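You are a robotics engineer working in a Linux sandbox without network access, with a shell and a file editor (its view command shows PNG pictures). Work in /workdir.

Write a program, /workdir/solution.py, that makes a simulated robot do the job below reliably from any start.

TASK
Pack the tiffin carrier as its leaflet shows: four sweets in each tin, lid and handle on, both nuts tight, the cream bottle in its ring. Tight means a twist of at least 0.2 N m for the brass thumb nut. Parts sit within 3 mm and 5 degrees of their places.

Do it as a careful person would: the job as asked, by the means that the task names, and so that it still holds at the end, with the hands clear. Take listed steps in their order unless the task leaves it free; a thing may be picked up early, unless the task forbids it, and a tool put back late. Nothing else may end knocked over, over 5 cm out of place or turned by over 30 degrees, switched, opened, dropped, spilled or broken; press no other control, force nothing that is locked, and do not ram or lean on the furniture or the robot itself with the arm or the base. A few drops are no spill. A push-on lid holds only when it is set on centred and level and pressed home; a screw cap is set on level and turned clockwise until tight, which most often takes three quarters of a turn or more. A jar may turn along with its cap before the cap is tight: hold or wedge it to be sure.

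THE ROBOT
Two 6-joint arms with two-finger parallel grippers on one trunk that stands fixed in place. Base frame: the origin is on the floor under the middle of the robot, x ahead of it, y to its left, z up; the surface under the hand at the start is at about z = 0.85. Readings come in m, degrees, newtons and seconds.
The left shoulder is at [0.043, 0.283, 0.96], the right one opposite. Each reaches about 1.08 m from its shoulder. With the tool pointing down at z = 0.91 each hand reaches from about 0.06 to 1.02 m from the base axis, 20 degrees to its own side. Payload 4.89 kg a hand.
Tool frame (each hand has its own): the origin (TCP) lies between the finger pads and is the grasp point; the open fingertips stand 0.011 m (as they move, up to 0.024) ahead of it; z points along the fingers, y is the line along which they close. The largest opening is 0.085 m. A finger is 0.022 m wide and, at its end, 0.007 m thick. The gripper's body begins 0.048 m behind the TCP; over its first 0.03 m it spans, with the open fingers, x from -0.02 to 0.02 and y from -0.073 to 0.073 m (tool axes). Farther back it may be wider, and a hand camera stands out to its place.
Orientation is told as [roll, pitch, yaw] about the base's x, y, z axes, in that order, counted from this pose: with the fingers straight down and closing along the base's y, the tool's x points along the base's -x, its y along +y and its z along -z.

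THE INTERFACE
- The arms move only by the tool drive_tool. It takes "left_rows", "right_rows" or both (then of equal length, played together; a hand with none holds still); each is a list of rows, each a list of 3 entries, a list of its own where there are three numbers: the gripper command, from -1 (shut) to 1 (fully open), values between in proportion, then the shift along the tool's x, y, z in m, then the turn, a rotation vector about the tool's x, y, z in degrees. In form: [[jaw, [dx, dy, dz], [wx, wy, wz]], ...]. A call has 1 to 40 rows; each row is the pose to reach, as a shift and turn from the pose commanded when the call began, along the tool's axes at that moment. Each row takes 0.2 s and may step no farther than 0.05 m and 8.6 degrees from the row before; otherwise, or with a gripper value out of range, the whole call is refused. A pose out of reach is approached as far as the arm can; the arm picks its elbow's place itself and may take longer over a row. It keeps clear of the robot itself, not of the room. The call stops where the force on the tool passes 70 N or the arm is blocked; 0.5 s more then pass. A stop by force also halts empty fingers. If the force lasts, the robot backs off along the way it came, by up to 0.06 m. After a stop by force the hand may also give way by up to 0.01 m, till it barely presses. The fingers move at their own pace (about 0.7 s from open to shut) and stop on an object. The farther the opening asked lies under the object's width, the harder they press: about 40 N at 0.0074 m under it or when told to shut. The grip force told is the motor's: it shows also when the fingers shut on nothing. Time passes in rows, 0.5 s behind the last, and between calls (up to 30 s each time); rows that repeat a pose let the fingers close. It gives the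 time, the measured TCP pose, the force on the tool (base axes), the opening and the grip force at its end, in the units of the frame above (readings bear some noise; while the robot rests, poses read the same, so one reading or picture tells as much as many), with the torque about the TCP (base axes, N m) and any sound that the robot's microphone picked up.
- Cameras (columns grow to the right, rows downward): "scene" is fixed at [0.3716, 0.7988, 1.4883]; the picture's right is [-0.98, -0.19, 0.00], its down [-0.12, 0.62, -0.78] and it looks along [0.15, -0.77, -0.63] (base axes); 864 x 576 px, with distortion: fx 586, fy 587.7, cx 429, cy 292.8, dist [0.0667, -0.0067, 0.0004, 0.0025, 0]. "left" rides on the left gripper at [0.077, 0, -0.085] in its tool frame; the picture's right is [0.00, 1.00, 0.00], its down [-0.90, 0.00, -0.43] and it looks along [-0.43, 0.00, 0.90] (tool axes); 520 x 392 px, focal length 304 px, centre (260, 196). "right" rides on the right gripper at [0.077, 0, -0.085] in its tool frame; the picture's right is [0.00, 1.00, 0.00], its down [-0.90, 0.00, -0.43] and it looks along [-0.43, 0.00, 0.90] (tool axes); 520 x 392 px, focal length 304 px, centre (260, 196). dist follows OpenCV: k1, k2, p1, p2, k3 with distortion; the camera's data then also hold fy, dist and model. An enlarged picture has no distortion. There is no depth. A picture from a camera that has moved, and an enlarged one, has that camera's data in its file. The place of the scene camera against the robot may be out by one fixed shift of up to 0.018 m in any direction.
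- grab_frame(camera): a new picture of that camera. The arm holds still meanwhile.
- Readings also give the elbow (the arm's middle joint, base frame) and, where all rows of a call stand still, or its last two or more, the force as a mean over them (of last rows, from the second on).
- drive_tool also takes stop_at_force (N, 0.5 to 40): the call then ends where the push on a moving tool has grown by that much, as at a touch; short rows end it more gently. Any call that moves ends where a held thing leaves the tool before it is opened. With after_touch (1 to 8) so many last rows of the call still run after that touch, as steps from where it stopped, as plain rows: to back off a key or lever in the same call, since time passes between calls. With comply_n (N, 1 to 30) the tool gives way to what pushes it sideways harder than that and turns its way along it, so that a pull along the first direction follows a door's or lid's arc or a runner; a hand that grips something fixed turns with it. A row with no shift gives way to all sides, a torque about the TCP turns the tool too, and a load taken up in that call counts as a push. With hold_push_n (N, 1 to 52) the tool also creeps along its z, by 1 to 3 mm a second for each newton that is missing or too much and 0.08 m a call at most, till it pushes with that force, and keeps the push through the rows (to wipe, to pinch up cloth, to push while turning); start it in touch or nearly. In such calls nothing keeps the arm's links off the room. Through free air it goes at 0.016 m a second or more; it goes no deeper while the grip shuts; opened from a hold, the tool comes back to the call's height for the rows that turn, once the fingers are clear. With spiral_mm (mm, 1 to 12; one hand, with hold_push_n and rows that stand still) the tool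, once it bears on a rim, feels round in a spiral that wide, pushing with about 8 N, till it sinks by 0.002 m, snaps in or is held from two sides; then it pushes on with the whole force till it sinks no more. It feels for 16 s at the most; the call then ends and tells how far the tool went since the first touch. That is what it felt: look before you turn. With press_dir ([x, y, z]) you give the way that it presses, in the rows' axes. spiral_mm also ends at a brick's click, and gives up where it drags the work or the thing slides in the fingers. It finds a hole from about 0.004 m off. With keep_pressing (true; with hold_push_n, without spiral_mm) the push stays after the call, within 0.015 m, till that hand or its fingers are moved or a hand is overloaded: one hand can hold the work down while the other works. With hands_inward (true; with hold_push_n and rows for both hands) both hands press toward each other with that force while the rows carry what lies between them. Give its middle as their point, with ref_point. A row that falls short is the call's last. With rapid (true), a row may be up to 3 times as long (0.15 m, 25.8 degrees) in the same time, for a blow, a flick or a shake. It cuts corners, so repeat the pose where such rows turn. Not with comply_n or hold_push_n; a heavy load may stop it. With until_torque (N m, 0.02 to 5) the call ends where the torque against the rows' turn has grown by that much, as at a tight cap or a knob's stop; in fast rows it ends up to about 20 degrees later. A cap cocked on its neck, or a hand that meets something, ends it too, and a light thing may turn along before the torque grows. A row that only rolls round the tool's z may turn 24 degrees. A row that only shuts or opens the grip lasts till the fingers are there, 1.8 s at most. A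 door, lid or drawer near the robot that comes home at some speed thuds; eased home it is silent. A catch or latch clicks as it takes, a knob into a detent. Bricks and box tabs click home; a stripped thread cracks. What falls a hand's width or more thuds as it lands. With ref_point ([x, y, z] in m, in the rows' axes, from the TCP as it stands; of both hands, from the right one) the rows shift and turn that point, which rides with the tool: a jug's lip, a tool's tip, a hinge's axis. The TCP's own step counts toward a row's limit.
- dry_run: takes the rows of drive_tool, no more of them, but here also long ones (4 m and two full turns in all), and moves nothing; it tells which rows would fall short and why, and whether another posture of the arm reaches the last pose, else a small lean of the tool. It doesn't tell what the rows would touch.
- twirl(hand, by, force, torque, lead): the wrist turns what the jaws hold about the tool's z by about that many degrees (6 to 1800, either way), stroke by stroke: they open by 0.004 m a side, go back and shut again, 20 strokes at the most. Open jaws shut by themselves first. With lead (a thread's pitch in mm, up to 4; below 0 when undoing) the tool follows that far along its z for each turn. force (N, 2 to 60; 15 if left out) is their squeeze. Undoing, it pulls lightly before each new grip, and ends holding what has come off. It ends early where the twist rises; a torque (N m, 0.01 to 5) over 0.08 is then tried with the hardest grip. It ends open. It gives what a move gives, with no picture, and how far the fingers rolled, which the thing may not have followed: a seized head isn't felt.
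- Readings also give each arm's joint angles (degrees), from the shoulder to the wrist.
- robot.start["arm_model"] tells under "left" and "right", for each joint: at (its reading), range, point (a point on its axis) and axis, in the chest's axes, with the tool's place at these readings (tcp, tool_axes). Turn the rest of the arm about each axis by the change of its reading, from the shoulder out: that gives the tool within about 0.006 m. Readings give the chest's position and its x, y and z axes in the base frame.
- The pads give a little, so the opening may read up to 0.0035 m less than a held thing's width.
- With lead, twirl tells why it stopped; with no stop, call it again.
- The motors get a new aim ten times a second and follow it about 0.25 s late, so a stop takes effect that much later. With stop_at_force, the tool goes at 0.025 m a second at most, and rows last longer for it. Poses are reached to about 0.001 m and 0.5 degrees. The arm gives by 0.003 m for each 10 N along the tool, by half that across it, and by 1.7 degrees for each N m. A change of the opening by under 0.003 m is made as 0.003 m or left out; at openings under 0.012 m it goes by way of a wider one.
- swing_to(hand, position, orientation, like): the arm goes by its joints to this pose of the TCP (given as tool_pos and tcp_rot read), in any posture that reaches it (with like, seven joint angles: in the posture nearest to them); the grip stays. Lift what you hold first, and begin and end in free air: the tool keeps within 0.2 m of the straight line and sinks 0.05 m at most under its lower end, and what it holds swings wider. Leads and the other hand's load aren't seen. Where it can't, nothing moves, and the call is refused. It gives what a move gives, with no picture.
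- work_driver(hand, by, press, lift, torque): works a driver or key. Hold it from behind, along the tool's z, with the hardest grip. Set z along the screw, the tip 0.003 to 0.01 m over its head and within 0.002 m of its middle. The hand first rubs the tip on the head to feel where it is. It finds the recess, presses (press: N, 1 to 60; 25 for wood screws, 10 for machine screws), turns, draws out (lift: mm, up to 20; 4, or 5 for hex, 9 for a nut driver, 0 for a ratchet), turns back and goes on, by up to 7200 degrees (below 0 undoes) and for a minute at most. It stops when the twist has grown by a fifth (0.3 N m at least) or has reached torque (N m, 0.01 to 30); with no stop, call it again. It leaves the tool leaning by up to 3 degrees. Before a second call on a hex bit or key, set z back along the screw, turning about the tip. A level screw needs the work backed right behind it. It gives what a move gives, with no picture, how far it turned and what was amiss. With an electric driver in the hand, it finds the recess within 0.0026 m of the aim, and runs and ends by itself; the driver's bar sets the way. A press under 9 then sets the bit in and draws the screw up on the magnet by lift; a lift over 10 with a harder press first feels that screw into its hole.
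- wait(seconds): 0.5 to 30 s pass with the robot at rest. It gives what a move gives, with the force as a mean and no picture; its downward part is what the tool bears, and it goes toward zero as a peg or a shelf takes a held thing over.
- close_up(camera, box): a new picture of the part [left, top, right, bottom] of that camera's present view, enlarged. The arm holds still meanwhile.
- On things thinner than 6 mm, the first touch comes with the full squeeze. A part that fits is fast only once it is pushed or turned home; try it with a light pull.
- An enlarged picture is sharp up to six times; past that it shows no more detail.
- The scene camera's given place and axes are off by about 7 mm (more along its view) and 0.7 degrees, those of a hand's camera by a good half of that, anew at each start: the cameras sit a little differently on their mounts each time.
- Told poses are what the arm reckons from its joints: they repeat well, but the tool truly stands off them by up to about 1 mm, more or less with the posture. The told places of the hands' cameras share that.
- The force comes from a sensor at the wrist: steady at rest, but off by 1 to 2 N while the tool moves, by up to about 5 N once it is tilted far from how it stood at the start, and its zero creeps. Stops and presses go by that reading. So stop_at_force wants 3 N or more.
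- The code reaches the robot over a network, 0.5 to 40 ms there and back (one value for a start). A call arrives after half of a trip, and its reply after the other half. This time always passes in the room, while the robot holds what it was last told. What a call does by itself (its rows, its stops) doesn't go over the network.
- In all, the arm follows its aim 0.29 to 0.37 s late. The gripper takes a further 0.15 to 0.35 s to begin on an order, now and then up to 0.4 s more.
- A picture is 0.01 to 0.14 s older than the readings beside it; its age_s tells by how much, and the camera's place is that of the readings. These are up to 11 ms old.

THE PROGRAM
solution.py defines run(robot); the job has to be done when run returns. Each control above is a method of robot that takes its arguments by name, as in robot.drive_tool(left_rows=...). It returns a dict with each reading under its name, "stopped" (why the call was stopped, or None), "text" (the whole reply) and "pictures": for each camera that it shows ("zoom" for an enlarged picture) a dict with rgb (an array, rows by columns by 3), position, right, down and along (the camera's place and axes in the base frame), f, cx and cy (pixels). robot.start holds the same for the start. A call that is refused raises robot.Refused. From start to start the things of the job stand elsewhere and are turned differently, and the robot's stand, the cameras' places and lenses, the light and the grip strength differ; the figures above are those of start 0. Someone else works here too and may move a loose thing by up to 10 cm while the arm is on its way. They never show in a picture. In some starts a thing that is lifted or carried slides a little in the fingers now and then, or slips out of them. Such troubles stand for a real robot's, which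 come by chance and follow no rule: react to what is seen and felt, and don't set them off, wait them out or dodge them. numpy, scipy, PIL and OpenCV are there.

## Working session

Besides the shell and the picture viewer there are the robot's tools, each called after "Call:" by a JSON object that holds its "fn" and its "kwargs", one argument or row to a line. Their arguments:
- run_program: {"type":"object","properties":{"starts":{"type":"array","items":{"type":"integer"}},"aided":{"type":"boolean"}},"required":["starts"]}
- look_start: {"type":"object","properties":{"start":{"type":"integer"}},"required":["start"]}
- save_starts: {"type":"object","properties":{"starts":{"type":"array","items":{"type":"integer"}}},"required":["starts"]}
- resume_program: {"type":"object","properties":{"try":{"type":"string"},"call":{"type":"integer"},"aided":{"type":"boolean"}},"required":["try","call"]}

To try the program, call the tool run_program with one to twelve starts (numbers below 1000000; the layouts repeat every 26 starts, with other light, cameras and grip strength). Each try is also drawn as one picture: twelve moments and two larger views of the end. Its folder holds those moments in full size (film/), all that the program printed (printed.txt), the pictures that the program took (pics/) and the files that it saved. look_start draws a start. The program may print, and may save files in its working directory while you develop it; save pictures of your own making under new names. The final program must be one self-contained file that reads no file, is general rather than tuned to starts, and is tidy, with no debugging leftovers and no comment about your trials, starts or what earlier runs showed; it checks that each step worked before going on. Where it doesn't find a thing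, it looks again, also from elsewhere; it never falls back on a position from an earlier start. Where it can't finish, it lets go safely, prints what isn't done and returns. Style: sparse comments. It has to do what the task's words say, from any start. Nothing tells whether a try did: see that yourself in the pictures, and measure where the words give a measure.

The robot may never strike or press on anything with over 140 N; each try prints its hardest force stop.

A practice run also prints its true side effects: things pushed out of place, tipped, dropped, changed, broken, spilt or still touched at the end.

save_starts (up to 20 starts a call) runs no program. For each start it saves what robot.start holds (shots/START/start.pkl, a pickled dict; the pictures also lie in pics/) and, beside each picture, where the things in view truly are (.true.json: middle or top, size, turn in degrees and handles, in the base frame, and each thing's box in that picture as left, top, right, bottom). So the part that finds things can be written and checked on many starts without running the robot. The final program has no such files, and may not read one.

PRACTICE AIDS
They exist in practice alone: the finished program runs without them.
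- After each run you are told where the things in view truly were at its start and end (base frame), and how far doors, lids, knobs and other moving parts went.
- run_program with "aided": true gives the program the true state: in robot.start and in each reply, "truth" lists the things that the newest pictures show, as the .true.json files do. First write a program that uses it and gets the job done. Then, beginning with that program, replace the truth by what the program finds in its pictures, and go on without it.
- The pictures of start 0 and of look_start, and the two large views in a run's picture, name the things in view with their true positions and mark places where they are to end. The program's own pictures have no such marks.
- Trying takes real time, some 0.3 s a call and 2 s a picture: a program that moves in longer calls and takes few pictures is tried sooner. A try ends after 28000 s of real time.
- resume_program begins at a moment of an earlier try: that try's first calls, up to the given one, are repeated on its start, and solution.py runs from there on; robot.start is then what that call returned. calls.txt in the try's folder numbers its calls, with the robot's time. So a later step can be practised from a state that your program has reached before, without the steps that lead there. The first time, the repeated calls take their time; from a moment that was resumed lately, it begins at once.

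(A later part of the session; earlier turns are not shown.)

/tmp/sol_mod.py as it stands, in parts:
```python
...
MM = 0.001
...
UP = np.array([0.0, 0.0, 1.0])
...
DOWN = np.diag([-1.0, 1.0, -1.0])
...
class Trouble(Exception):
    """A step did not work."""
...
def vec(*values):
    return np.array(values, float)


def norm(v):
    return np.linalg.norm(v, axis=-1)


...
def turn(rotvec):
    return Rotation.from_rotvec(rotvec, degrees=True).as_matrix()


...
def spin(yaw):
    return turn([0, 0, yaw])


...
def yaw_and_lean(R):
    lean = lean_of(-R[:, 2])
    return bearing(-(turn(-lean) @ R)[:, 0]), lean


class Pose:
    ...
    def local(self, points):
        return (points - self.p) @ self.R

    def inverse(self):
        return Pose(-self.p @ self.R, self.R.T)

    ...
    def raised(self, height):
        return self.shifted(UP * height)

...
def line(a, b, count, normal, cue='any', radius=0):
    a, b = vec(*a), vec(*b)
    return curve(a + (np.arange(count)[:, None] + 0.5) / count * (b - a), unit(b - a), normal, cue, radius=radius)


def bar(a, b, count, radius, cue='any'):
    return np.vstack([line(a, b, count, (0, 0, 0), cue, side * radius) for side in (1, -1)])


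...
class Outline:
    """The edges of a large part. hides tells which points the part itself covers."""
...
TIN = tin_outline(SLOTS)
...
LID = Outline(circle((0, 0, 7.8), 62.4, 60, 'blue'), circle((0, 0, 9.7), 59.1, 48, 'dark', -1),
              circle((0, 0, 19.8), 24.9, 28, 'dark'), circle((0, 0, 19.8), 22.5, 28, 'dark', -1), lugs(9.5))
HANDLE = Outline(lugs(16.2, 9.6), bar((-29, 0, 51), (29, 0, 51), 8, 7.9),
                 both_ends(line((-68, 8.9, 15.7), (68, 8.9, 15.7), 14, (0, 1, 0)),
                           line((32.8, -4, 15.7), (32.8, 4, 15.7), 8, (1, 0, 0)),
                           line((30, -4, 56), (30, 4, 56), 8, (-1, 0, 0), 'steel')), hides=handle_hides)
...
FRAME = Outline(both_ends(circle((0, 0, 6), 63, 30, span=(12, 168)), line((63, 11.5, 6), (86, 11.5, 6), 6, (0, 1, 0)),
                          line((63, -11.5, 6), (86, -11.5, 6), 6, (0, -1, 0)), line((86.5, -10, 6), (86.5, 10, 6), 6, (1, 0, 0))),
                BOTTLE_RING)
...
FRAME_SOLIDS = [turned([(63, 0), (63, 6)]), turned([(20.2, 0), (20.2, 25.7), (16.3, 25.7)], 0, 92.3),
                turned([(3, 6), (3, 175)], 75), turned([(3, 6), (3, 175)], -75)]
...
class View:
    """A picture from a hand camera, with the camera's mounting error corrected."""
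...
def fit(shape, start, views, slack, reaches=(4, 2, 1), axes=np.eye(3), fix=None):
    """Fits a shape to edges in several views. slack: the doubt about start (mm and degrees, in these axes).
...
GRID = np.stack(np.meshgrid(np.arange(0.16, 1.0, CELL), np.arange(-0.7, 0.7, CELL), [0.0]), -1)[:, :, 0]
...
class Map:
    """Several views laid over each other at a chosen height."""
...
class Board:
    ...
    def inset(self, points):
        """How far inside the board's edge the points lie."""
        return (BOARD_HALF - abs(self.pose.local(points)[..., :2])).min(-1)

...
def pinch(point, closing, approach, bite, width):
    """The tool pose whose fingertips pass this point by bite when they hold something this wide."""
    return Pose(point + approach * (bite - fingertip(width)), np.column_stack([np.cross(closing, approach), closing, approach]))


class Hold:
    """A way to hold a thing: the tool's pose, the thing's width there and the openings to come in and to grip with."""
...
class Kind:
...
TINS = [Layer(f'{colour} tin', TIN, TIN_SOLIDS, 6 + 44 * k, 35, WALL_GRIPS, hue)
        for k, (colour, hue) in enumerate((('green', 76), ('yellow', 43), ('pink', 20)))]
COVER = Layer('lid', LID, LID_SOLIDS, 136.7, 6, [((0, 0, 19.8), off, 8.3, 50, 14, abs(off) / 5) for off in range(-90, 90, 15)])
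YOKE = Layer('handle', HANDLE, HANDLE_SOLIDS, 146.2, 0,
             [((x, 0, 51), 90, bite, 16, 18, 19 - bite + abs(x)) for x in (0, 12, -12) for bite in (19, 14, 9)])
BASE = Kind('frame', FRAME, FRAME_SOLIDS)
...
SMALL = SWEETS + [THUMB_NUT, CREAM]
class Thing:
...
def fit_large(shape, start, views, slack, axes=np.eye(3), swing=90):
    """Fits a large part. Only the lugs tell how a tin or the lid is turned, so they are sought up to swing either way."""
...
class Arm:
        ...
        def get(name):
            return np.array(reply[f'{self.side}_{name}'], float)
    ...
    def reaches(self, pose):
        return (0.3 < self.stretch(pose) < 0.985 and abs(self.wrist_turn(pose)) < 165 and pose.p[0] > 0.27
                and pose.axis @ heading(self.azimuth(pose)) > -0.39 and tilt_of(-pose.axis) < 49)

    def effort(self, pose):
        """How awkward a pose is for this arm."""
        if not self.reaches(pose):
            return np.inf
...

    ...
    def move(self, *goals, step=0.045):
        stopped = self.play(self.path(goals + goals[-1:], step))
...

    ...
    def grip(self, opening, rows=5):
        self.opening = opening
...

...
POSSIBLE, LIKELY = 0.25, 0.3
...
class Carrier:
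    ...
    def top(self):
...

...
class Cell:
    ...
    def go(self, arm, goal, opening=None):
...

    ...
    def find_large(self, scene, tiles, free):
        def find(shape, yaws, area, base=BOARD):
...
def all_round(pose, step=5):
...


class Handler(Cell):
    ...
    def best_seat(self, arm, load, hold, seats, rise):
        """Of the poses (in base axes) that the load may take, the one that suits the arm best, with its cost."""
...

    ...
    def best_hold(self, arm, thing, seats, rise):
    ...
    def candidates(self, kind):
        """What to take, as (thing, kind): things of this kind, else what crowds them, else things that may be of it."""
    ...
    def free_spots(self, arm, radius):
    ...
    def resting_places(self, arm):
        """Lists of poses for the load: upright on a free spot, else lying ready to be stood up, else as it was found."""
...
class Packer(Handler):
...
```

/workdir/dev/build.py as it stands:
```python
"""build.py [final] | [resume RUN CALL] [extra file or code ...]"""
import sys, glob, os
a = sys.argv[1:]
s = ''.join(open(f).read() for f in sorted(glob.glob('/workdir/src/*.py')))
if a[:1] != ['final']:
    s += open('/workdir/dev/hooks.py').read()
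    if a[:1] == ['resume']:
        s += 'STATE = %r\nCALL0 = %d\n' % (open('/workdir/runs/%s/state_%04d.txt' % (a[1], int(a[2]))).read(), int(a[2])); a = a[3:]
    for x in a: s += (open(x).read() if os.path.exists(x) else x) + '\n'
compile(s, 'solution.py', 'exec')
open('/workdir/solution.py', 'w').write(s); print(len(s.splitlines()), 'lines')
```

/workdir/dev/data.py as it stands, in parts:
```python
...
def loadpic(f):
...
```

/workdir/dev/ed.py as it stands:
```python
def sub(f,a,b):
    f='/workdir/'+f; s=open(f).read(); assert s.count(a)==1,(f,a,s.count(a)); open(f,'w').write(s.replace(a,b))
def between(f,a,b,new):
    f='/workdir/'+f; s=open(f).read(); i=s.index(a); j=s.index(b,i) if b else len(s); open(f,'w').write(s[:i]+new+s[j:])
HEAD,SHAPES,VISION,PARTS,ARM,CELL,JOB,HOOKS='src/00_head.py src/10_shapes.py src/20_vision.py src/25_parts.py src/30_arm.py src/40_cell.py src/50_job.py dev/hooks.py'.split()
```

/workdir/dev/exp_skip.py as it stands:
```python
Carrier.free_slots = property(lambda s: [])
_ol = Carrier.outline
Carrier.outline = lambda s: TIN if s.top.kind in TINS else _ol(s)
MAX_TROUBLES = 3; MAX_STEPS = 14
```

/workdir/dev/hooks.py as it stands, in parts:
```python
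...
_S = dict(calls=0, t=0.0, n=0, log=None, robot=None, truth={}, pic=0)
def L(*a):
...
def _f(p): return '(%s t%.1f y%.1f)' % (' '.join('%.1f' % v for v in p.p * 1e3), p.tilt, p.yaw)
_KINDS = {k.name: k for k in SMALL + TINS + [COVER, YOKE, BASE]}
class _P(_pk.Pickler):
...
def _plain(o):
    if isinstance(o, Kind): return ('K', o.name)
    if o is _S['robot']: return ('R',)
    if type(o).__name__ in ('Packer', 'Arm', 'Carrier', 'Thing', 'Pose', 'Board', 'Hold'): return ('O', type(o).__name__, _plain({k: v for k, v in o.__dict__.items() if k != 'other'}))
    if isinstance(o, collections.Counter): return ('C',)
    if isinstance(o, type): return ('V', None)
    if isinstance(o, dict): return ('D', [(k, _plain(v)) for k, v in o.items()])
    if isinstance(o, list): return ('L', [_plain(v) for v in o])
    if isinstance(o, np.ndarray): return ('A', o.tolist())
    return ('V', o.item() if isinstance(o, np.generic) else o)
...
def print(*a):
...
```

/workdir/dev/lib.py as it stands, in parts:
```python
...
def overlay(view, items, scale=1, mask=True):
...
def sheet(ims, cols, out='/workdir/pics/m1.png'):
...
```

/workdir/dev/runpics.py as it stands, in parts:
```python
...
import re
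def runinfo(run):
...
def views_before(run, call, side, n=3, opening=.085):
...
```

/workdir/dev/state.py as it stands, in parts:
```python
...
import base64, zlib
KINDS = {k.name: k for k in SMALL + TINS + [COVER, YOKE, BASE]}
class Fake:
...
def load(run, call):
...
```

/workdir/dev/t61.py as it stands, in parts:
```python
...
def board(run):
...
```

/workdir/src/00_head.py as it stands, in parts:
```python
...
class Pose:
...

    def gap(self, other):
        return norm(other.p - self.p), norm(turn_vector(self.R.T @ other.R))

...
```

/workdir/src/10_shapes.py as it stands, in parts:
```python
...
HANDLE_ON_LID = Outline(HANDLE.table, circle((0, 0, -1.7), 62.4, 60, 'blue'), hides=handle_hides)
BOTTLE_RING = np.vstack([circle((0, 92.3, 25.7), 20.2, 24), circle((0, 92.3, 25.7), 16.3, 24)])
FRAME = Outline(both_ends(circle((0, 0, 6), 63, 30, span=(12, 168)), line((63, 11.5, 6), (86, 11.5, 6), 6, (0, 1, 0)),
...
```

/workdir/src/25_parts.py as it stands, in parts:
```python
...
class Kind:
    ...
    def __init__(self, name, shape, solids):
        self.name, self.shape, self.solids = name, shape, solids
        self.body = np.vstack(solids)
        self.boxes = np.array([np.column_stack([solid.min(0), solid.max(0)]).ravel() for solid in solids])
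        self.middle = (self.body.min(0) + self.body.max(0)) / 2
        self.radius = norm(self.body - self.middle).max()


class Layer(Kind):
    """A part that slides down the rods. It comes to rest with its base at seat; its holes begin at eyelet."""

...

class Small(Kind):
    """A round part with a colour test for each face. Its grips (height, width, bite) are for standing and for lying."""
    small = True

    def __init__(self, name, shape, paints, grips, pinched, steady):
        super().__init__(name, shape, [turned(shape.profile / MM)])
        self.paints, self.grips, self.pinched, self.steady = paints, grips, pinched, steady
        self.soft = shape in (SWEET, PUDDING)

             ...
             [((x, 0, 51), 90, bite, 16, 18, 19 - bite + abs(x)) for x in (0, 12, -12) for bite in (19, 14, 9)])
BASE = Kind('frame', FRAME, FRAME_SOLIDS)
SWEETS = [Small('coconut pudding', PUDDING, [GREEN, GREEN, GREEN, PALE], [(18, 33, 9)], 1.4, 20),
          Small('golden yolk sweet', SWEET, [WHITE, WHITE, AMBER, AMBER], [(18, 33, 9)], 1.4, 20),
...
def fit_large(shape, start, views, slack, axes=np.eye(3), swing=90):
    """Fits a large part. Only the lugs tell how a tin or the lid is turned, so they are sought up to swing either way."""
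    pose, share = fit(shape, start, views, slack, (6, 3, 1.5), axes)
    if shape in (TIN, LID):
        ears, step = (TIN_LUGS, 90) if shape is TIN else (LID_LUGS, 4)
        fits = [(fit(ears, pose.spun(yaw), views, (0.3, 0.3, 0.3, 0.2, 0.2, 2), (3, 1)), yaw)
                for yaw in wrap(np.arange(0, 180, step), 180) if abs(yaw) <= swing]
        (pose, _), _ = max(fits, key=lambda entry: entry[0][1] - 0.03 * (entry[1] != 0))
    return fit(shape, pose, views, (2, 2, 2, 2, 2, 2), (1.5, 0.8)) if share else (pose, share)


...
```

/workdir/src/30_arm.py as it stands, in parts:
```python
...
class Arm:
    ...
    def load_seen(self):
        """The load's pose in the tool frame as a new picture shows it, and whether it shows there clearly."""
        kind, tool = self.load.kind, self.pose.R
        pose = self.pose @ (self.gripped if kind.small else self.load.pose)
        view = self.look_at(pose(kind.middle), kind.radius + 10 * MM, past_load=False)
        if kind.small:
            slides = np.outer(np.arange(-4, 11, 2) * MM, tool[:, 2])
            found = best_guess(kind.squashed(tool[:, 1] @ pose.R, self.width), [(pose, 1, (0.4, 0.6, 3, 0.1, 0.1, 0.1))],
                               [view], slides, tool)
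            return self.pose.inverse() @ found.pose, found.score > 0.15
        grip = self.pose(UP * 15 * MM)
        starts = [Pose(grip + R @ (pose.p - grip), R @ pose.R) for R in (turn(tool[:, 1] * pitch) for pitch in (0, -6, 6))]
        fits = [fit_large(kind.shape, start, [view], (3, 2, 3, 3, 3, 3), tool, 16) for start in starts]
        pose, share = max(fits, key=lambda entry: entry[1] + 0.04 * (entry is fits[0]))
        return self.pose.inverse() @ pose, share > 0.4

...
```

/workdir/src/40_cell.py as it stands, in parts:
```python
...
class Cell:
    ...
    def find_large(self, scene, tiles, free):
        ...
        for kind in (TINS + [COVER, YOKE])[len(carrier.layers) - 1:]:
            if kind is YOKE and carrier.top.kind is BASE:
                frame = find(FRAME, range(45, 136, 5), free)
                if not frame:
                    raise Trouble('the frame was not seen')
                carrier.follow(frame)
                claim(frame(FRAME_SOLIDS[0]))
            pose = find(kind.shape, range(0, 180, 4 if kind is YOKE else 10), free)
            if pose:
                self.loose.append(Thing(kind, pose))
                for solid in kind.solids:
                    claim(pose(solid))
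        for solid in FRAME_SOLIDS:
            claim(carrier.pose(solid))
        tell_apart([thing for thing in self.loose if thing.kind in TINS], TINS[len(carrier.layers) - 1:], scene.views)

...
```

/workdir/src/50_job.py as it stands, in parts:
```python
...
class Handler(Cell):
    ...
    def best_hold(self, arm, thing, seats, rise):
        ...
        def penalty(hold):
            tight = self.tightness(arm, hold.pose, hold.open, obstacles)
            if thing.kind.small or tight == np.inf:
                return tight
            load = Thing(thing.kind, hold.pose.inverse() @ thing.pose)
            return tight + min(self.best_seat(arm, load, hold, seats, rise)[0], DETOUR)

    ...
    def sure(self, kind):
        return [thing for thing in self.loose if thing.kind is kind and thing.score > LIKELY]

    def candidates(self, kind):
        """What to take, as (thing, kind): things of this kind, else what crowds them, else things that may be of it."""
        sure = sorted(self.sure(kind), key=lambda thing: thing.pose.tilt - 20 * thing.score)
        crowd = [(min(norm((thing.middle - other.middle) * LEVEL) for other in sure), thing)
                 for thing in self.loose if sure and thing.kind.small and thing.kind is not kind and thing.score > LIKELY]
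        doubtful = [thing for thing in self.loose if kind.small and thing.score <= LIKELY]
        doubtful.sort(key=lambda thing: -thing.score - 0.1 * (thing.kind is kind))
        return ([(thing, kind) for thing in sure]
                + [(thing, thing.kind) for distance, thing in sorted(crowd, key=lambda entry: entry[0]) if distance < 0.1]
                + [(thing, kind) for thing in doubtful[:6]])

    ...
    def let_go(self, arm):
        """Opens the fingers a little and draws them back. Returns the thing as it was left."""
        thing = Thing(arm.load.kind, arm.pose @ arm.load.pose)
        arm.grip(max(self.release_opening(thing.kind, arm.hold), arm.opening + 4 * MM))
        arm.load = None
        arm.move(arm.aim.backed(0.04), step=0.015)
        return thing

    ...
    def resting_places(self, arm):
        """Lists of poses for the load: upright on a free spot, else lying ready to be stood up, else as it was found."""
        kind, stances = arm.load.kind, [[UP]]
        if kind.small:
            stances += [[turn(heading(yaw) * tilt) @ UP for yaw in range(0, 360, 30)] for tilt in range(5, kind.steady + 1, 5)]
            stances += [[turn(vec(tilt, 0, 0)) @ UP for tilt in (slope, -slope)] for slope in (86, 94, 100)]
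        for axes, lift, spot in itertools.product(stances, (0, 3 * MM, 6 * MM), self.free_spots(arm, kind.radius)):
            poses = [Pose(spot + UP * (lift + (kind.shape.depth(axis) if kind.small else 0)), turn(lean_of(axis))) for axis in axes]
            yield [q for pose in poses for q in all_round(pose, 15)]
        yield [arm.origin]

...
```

View /workdir/pics/m1.png

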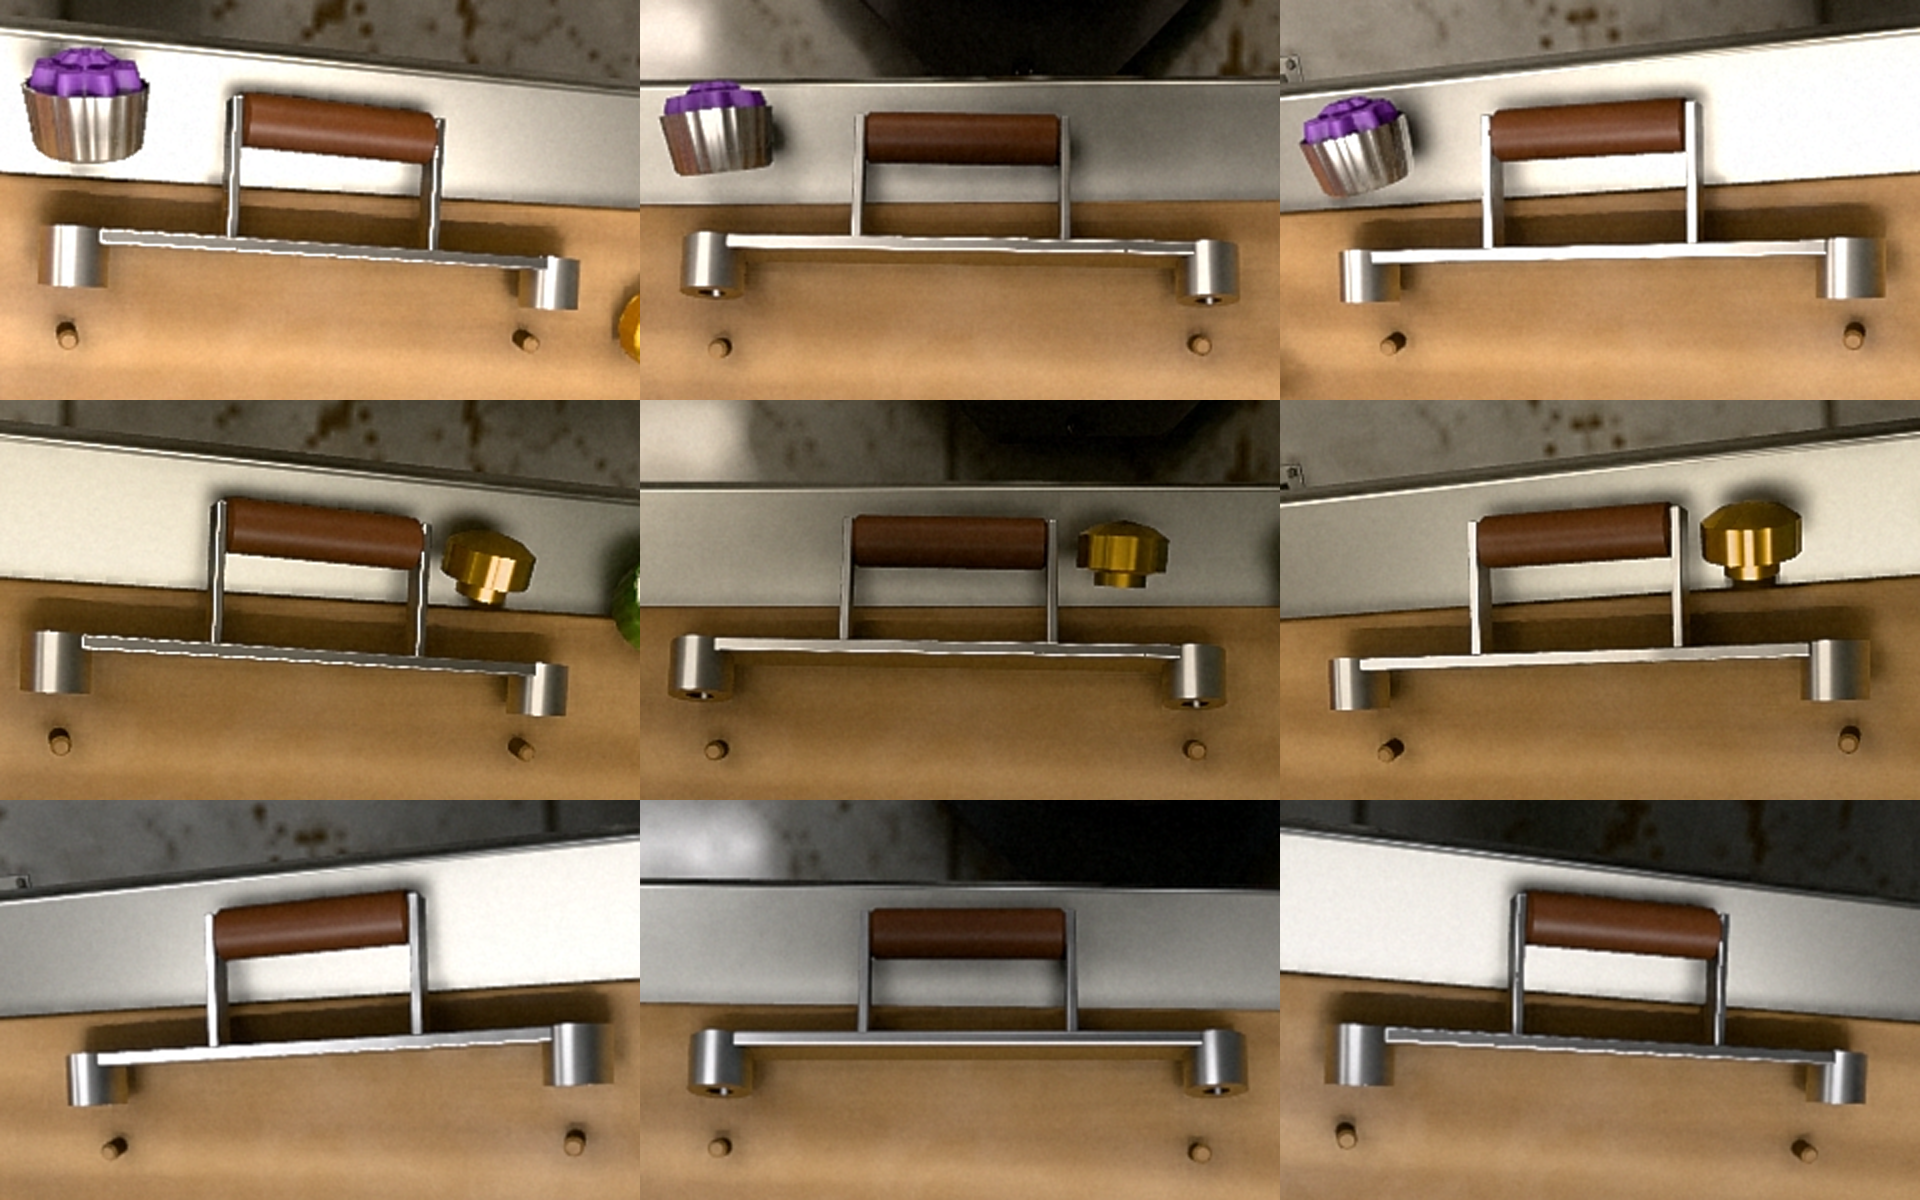

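```bash
cd /workdir; cp -r src /tmp/src_042; cp -r src dev/src_042; cd dev; export OMP_NUM_THREADS=1 OPENBLAS_NUM_THREADS=1; python3 - <<'E'
from ed import *
sub(SHAPES, "BOTTLE_RING = np.vstack(", """LYING_HANDLE = Outline(bar((-29, 51, 9.4), (29, 51, 9.4), 12, 7.9),
                       *(line((-66, y, 18.3), (66, y, 18.3), 16, (0, 1, 0)) for y in (12, 16)),
                       *(line((x, 18, 15.5), (x, 56, 15), 8, (1, 0, 0)) for x in (-33, -30.3, 30.3, 33)),
                       *(line((x - 5, y, 18.3), (x + 5, y, 18.3), 4, (0, 1, 0)) for x in (75, -75) for y in (0, 16)),
                       *(bar((x, 1, 9.4), (x, 11, 9.4), 4, 9.4) for x in (75, -75)))
BOTTLE_RING = np.vstack(""")
sub(PARTS, """        self.radius = norm(self.body - self.middle).max()
""", """        self.radius = norm(self.body - self.middle).max()

    def left_at(self, pose):
        return Thing(self, pose)
""")
sub(PARTS, "class Small(Kind):", '''class Toppled(Kind):
    """The handle on its side. Taken by its uprights, with the hand leaning, it can be stood up."""
    standing = Pose(9.4 * MM * UP, turn([-90, 0, 0]))

    def __init__(self):
        super().__init__(YOKE.name, LYING_HANDLE, list(map(self.standing, YOKE.solids)))

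    def holds(self, pose):
        for (side, pitch), bite in itertools.product(((-1, 45), (-1, 15), (-1, 0), (1, 0), (1, -15)), (6, 3, -2)):
            tool = pinch(vec(0, 38, 9.4) * MM, vec(side, 0, 0), turn([-pitch, 0, 0]) @ -UP, bite * MM, 66 * MM)
            yield Hold(pose @ tool, 66, 14, 10, 2 * (6 - bite) + 80 * (pitch < 45))

    def left_at(self, pose):
        return Thing(YOKE, pose @ self.standing) if pose.tilt > 45 else Thing(self, pose)


class Small(Kind):''')
sub(PARTS, "BASE = Kind('frame', FRAME, FRAME_SOLIDS)\n", "TOPPLED = Toppled()\nBASE = Kind('frame', FRAME, FRAME_SOLIDS)\n")
sub(CELL, """            if pose:
                self.loose.append(Thing(kind, pose))
""", """            if kind is YOKE and not pose:
                kind, pose = TOPPLED, find(LYING_HANDLE, range(0, 360, 4), free)
            if pose:
                self.loose.append(Thing(kind, pose))
""")
sub(JOB, "            if thing.kind.small or tight == np.inf:", "            if tight == np.inf or not isinstance(thing.kind, Layer):")
sub(JOB, "if thing.kind is kind and thing.score > LIKELY]\n\n    def candidates", "if thing.kind.name == kind.name and thing.score > LIKELY]\n\n    def candidates")
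sub(JOB, "        return ([(thing, kind) for thing in sure]", "        return ([(thing, thing.kind) for thing in sure]")
sub(JOB, "        thing = Thing(arm.load.kind, arm.pose @ arm.load.pose)\n        arm.grip(", "        thing = arm.load.kind.left_at(arm.pose @ arm.load.pose)\n        arm.grip(")
sub(JOB, """        kind, stances = arm.load.kind, [[UP]]
""", """        kind, stances = arm.load.kind, [[UP]]
        spots = self.free_spots(arm, kind.radius)
        if kind is TOPPLED:
            yield from ([pose @ kind.standing.inverse() for pose in all_round(Pose(spot), 15)] for spot in spots)
            yield from (all_round(Pose(spot), 180) for spot in spots)
""")
sub(JOB, "(0, 3 * MM, 6 * MM), self.free_spots(arm, kind.radius)):", "(0, 3 * MM, 6 * MM), spots):")
sub(HOOKS, "_KINDS = {k.name: k for k in SMALL + TINS + [COVER, YOKE, BASE]}", "_KINDS = {k.name: k for k in SMALL + TINS + [COVER, YOKE, BASE]}; _KINDS['toppled'] = TOPPLED")
sub(HOOKS, "    if isinstance(o, Kind): return ('K', o.name)", "    if isinstance(o, Kind): return ('K', 'toppled' if o is TOPPLED else o.name)")
E
sed -i "s/^KINDS = {k.name: k for k in SMALL + TINS + \[COVER, YOKE, BASE\]}/&; KINDS['toppled'] = TOPPLED/" state.py
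cat > t_lying.py <<'E'
from runpics import *
import state
ims=[]
for run,call,side,c0,c1 in (('043_start250',197,'l',228,318),('043_start234',187,'r',219,308),('043_start239',193,'r',230,322)):
    pics, fix = runinfo(run)
    calls = {int(l.split()[0]): l for l in open(f'/workdir/runs/{run}/calls.txt')  if l.split()[0].isdigit()}
    views, tiles = [], []
    for c in pics:
        if c0 < c <= c1:
            (views if 'grab_frame' in calls[c] else tiles).append(View(loadpic(pics[c]), fix['right' in calls[c]], .085))
    p = state.load(run, c1); scene = Map(views); p.loose = []
    free = (p.board.inset(GRID) > -0.12) & (abs(p.board.pose.local(GRID)[..., 0]) < 0.245)
    f0 = S.fit_large
    def fl(shape, *a, **k):
        r = f0(shape, *a, **k); print('  fit', shape is HANDLE, shape is LYING_HANDLE, r[0].p * 1e3, 'tilt %.1f yaw %.1f share %.2f' % (r[0].tilt, r[0].yaw, r[1])); return r
    S.fit_large = fl
    t = time.time(); p.find_large(scene, tiles, free); print(len(views), len(tiles), time.time() - t); S.fit_large = f0
    th = p.loose[-1]; vs = views_before(run, call, side, 3)
    pose, share = fit_large(th.kind.shape, th.pose, vs, (4, 4, 2, 2, 2, 5)); print(pose.p * 1e3, pose.tilt, pose.yaw, share, pose(th.kind.middle) * 1e3)
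    for v in vs: ims.append(overlay(v, [(th.kind.shape, pose)], 2)[40:440, 200:840])
sheet(ims,3)
E
python3 t_lying.py
```

```text
  fit False False [ 453.75 -285.84  856.76] tilt 0.2 yaw 89.8 share 0.73
  fit False False [620.39 205.07 857.5 ] tilt 0.1 yaw -0.1 share 0.83
  fit False False [659.64 368.01 857.51] tilt 0.0 yaw -2.1 share 0.89
  fit False False [454.58 331.39 858.32] tilt 0.2 yaw 87.1 share 0.81
  fit False False [673.51  20.76 856.91] tilt 0.8 yaw 87.8 share 0.53
  fit False True [418.33 -81.12 857.58] tilt 9.6 yaw 86.8 share 0.38
8 72 23.489078283309937
[422.19 -80.01 862.17] 17.35028534839778 88.64292615396297 0.9166666666666666 [391.71 -79.29 862.49]
  fit False False [ 495.51 -358.49  854.11] tilt 0.3 yaw 89.7 share 0.93
  fit False False [669.93 155.87 858.1 ] tilt 0.2 yaw -0.0 share 0.84
  fit False False [744.74 326.85 858.63] tilt 0.3 yaw -2.6 share 0.92
  fit False False [465.77 354.68 858.38] tilt 0.3 yaw 99.7 share 0.82
  fit False False [665.13 -20.09 855.78] tilt 0.9 yaw 90.1 share 0.64
  fit False True [ 469.53 -131.76  856.6 ] tilt 6.9 yaw 89.2 share 0.67
8 72 22.871609687805176
[ 473.17 -132.4   862.21] 16.982947521601425 89.0636935968717 0.9138888888888889 [ 442.69 -131.9   862.73]
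  fit False False [615.28 290.39 858.  ] tilt 0.1 yaw 100.5 share 0.86
  fit False False [621.19 104.43 858.39] tilt 0.2 yaw 0.1 share 0.86
  fit False False [ 443.22 -453.62  852.1 ] tilt 0.7 yaw 92.4 share 0.90
  fit False False [415.25 241.44 858.31] tilt 0.4 yaw 102.4 share 0.89
  fit False False [615.87 -70.8  856.92] tilt 0.7 yaw 90.2 share 0.60
  fit False True [ 415.63 -176.97  856.65] tilt 2.3 yaw 90.5 share 0.54
8 72 22.074082374572754
[ 415.18 -178.54  857.65] 1.2930293955846217 90.63192474222532 0.6777777777777778 [ 386.36 -178.99  867.58]
```

View /workdir/pics/m1.png

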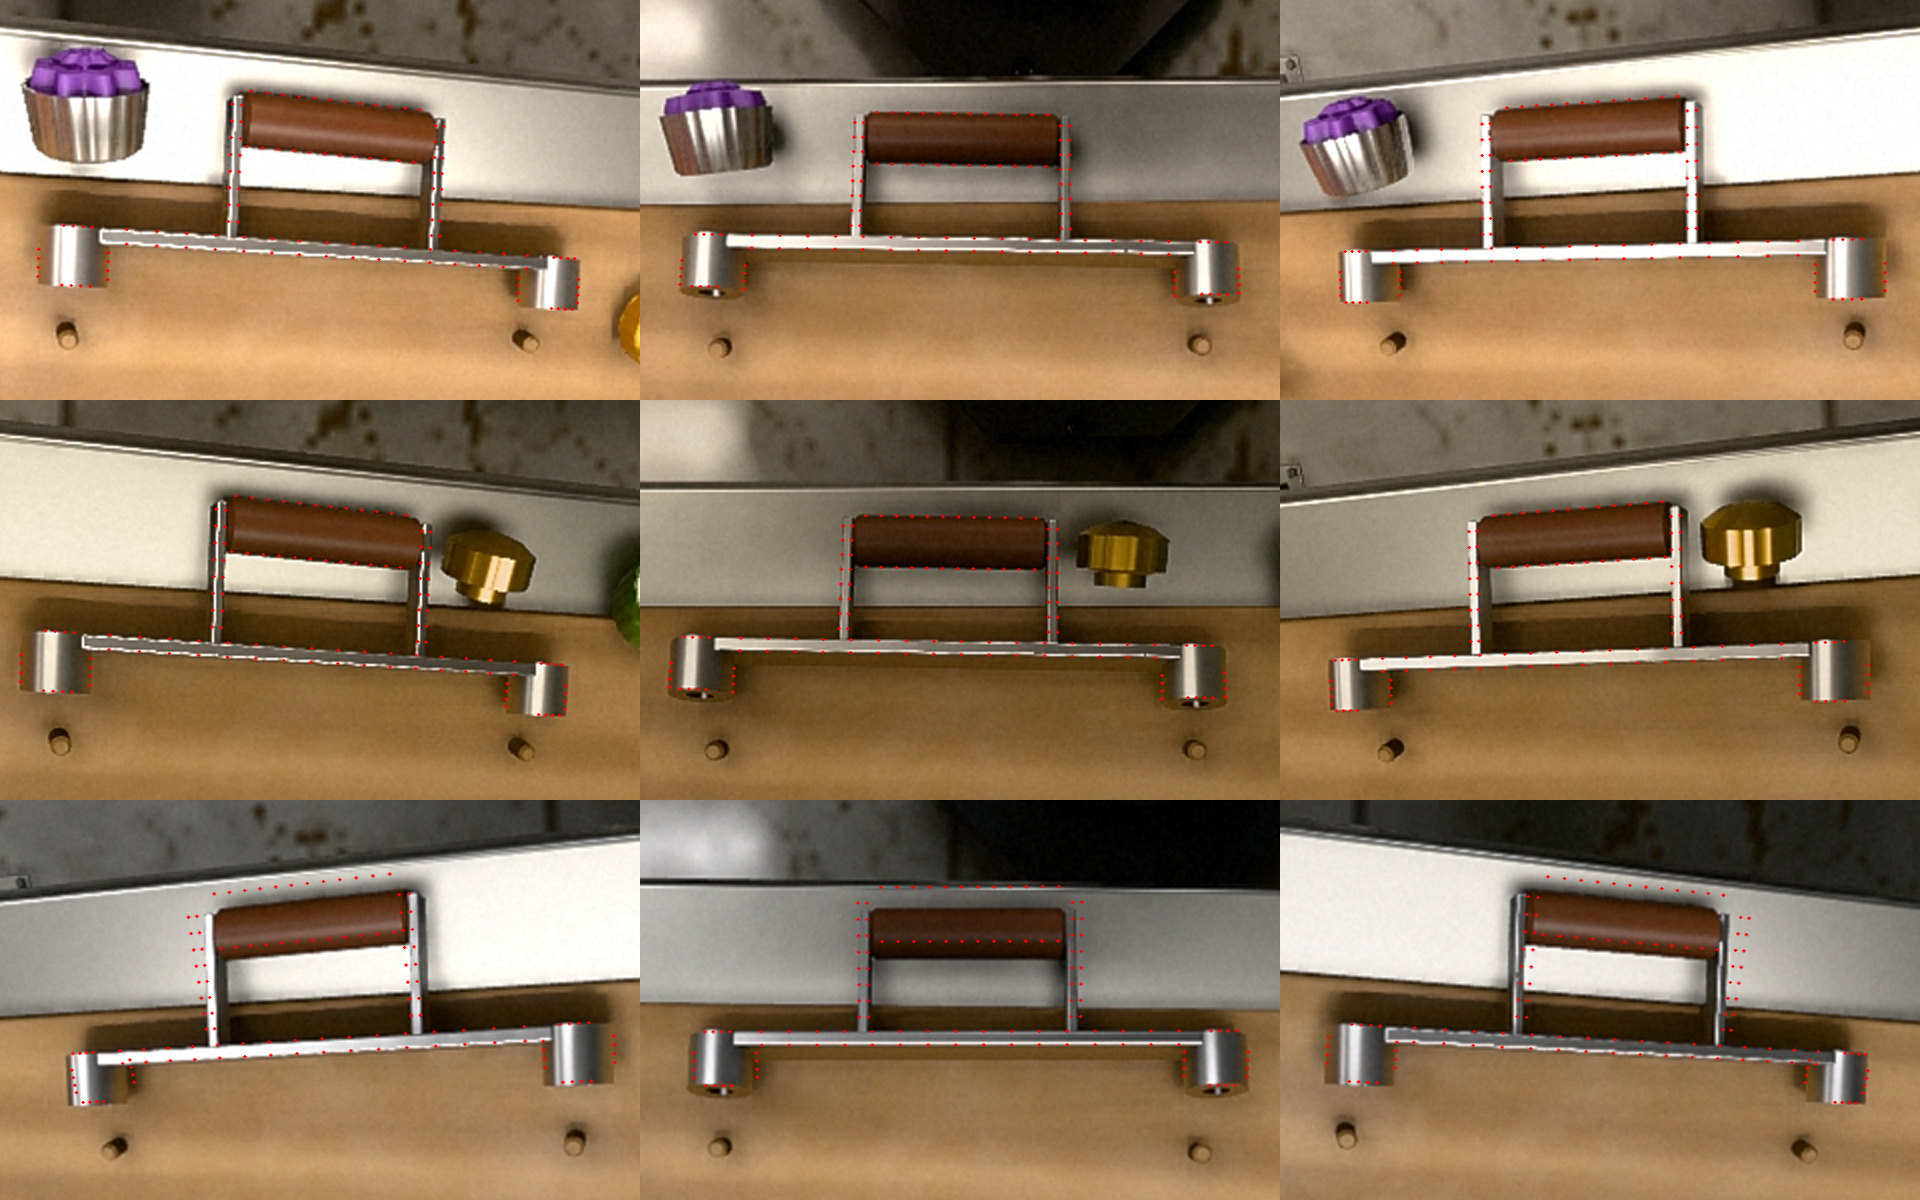

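```bash
cd /workdir/dev; export OMP_NUM_THREADS=1 OPENBLAS_NUM_THREADS=1; python3 - <<'E'
from ed import *
sub(PARTS, """    pose, share = fit(shape, start, views, slack, (6, 3, 1.5), axes)
    if shape in (TIN, LID):""", """    rolls = (0, -16, 16) if shape is LYING_HANDLE else (0,)
    starts = [start.turned_about(start(vec(0, 14, 9.4) * MM), start.R[:, 0] * roll) for roll in rolls]
    pose, share = max((fit(shape, each, views, slack, (6, 3, 1.5), axes) for each in starts), key=lambda entry: entry[1])
    if shape in (TIN, LID):""")
sub(HEAD, """    def gap(self, other):""", """    def turned_about(self, point, rotvec):
        return Pose(point + turn(rotvec) @ (self.p - point), turn(rotvec) @ self.R)

    def gap(self, other):""")
sub(ARM, """        grip = self.pose(UP * 15 * MM)
        starts = [Pose(grip + R @ (pose.p - grip), R @ pose.R) for R in (turn(tool[:, 1] * pitch) for pitch in (0, -6, 6))]
""", """        starts = [pose.turned_about(self.pose(UP * 15 * MM), tool[:, 1] * pitch) for pitch in (0, -6, 6)]
""")
E
cat >> t_lying.py <<'E'
E
python3 t_lying.py | grep -v "False False"; python3 - <<'E'
from runpics import *
import state
for run,c1,P,yaw in (('043_start250',318,(422.2,-80,862.2),88.6),('043_start234',308,(473.2,-132.4,862.2),89),('043_start239',322,(418,-178.5,862.2),90.6)):
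    p = state.load(run, c1)
    th = Thing(TOPPLED, Pose(vec(*P)*MM, spin(yaw) @ turn([-17,0,0]))); p.loose.append(th)
    print(run, th.middle, [ (t.kind.name) for t,k in p.candidates(YOKE)])
    seats = all_round(p.carrier.pose.raised(0.15), 180)
    for arm in p.arms:
        cost, hold = p.best_hold(arm, th, seats, 0.03)
        print(arm.side, cost, hold and (hold.pose.p, yaw_and_lean(hold.pose.R)))
        if not hold: continue
        arm.load, arm.hold, arm.origin = Thing(TOPPLED, hold.pose.inverse() @ th.pose), hold, th.pose
        p.loose.remove(th)
        t=time.time(); seat = next(filter(None, (p.best_seat(arm, arm.load, arm.hold, poses, 0.05)[1] for poses in p.resting_places(arm))), None)
        print('  seat', seat.p, seat.tilt, seat.yaw, time.time()-t); arm.load=None
        t2 = TOPPLED.left_at(seat); p.loose.append(t2)
        for a2 in p.arms:
            cost, hold = p.best_hold(a2, t2, seats, 0.03)
            print('   ', a2.side, cost, hold and (hold.pose.p, yaw_and_lean(hold.pose.R)))
            if hold:
                a2.load, a2.hold, a2.origin = Thing(TOPPLED, hold.pose.inverse() @ t2.pose), hold, t2.pose
                p.loose.remove(t2)
                t=time.time(); s2 = next(filter(None, (p.best_seat(a2, a2.load, a2.hold, poses, 0.05)[1] for poses in p.resting_places(a2))), None)
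                print('      seat', s2.p, s2.tilt, s2.yaw, TOPPLED.left_at(s2).pose.p, TOPPLED.left_at(s2).pose.tilt, time.time()-t); a2.load=None
                p.loose.append(t2)
        p.loose.remove(t2); p.loose.append(th)
E
```

```text
  fit False True [418.47 -80.53 859.2 ] tilt 16.9 yaw 88.7 share 0.66
8 72 24.154690742492676
[422.21 -80.01 862.34] 17.561190588417517 88.64202412023478 0.9222222222222223 [391.73 -79.28 862.55]
  fit False True [ 472.45 -131.77  860.5 ] tilt 18.2 yaw 89.3 share 0.76
8 72 24.339401960372925
[ 473.19 -132.4   862.51] 17.30375896650834 89.04152569715545 0.9138888888888889 [ 442.71 -131.89  862.86]
  fit False True [ 420.32 -177.55  860.97] tilt 18.9 yaw 90.6 share 0.55
8 72 22.511006116867065
[ 420.49 -179.24  862.62] 17.249387775685094 90.64584217972961 0.9027777777777778 [ 390.01 -179.59  863.  ]
043_start250 [ 0.39 -0.08  0.86] ['handle', 'flower dumpling']
left 106.22463686674965 (array([ 0.38, -0.08,  0.87]), (np.float64(178.6000000164244), array([ -0.78, -31.99,   0.  ])))
  seat [ 0.42 -0.08  0.86] 17.000000000000007 88.6 0.02835869789123535
    left 106.22463686674965 (array([ 0.38, -0.08,  0.87]), (np.float64(178.6000000164244), array([ -0.78, -31.99,   0.  ])))
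      seat [ 0.42 -0.08  0.86] 17.000000000000007 88.6 [ 0.42 -0.08  0.86] 17.000000000000007 0.028152942657470703
    right 101.50036643248606 (array([ 0.38, -0.08,  0.87]), (np.float64(-1.3999999914396473), array([ -0.42, -16.99,   0.  ])))
      seat [ 0.42 -0.08  0.86] 17.000000000000007 88.6 [ 0.42 -0.08  0.86] 17.000000000000007 0.02678847312927246
right 101.50036643248606 (array([ 0.38, -0.08,  0.87]), (np.float64(-1.3999999914396473), array([ -0.42, -16.99,   0.  ])))
  seat [ 0.42 -0.08  0.86] 17.000000000000007 88.6 0.02794504165649414
    left 106.22463686674965 (array([ 0.38, -0.08,  0.87]), (np.float64(178.6000000164244), array([ -0.78, -31.99,   0.  ])))
      seat [ 0.42 -0.08  0.86] 17.000000000000007 88.6 [ 0.42 -0.08  0.86] 17.000000000000007 0.02742791175842285
    right 101.50036643248606 (array([ 0.38, -0.08,  0.87]), (np.float64(-1.3999999914396473), array([ -0.42, -16.99,   0.  ])))
      seat [ 0.42 -0.08  0.86] 17.000000000000007 88.6 [ 0.42 -0.08  0.86] 17.000000000000007 0.028785228729248047
043_start234 [ 0.44 -0.13  0.86] ['handle']
left 108.40105895248557 (array([ 0.43, -0.13,  0.87]), (np.float64(179.0000000164268), array([ -0.56, -32.  ,   0.  ])))
  seat [ 0.47 -0.13  0.86] 16.99999999999999 89.00000000000001 0.026268482208251953
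    left 108.40105895248557 (array([ 0.43, -0.13,  0.87]), (np.float64(179.0000000164268), array([ -0.56, -32.  ,   0.  ])))
      seat [ 0.47 -0.13  0.86] 16.99999999999999 89.00000000000001 [ 0.47 -0.13  0.86] 16.99999999999999 0.026096105575561523
    right 99.84657093823562 (array([ 0.43, -0.13,  0.87]), (np.float64(-0.9999999914383895), array([ -0.3, -17. ,   0. ])))
      seat [ 0.47 -0.13  0.86] 16.99999999999999 89.00000000000001 [ 0.47 -0.13  0.86] 16.99999999999999 0.026398658752441406
right 99.84657093823562 (array([ 0.43, -0.13,  0.87]), (np.float64(-0.9999999914383895), array([ -0.3, -17. ,   0. ])))
  seat [ 0.47 -0.13  0.86] 16.99999999999999 89.00000000000001 0.02636861801147461
    left 108.40105895248557 (array([ 0.43, -0.13,  0.87]), (np.float64(179.0000000164268), array([ -0.56, -32.  ,   0.  ])))
      seat [ 0.47 -0.13  0.86] 16.99999999999999 89.00000000000001 [ 0.47 -0.13  0.86] 16.99999999999999 0.026213407516479492
    right 99.84657093823562 (array([ 0.43, -0.13,  0.87]), (np.float64(-0.9999999914383895), array([ -0.3, -17. ,   0. ])))
      seat [ 0.47 -0.13  0.86] 16.99999999999999 89.00000000000001 [ 0.47 -0.13  0.86] 16.99999999999999 0.02657794952392578
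043_start239 [ 0.39 -0.18  0.86] ['handle', 'golden yolk sweet']
left 104.61217920905366 (array([ 0.37, -0.18,  0.87]), (np.float64(-179.3999999835716), array([  0.34, -32.  ,   0.  ])))
  seat [ 0.42 -0.18  0.86] 16.99999999999999 90.6 0.026557207107543945
    left 104.61217920905366 (array([ 0.37, -0.18,  0.87]), (np.float64(-179.3999999835716), array([  0.34, -32.  ,   0.  ])))
      seat [ 0.42 -0.18  0.86] 16.99999999999999 90.6 [ 0.42 -0.18  0.86] 16.99999999999999 0.027570486068725586
    right 96.11730666883395 (array([ 0.37, -0.18,  0.87]), (np.float64(0.6000000085624442), array([  0.18, -17.  ,   0.  ])))
      seat [ 0.42 -0.18  0.86] 16.99999999999999 90.6 [ 0.42 -0.18  0.86] 16.99999999999999 0.027662038803100586
right 96.11730666883395 (array([ 0.37, -0.18,  0.87]), (np.float64(0.6000000085624442), array([  0.18, -17.  ,   0.  ])))
  seat [ 0.42 -0.18  0.86] 16.99999999999999 90.6 0.028116941452026367
    left 104.61217920905366 (array([ 0.37, -0.18,  0.87]), (np.float64(-179.3999999835716), array([  0.34, -32.  ,   0.  ])))
      seat [ 0.42 -0.18  0.86] 16.99999999999999 90.6 [ 0.42 -0.18  0.86] 16.99999999999999 0.027988195419311523
    right 96.11730666883395 (array([ 0.37, -0.18,  0.87]), (np.float64(0.6000000085624442), array([  0.18, -17.  ,   0.  ])))
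      seat [ 0.42 -0.18  0.86] 16.99999999999999 90.6 [ 0.42 -0.18  0.86] 16.99999999999999 0.02895188331604004
```

```bash
cd /workdir; cat > dev/exp_drop2.py <<'E'
_put = Packer.put_layer
def _put_layer(self, arm, seat, rise):
    if arm.load.kind is not YOKE or _S.get('dropped'):
        return _put(self, arm, seat, rise)
    _S['dropped'] = True
    rng = np.random.default_rng(int(self.board.pose.p[0] * 50) + int(self.board.pose.p[1] * 50) * 7 + 1000)
    spot = self.board.pose(vec(-0.02, 0.24, 0.05))
    load = arm.pose @ arm.load.pose
    if rng.random() < 0.75 and arm.reaches(Pose(spot + 0.06 * UP, DOWN)):
        for yaw in rng.uniform(0, 360, 30):
            tool = Pose(spot, spin(yaw) @ turn([rng.choice([-24, 24]), 0, 0])) @ arm.load.pose.inverse()
            if arm.effort(tool) < 50: break
        self.go(arm, tool)
    else:
        arm.move(Pose(arm.aim.p, turn(load.R[:, 0] * 24) @ arm.aim.R))
    L('DROP', _f(arm.pose @ arm.load.pose))
    arm.grip(60 * MM); arm.load = None
    raise Trouble('dropped')
Packer.put_layer = _put_layer
STOP_AT = lambda s: s.carrier.top.kind is YOKE
MAX_TROUBLES = 4
E
python3 dev/build.py dev/exp_skip.py dev/exp_drop2.py
```

```text
2104 lines
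```

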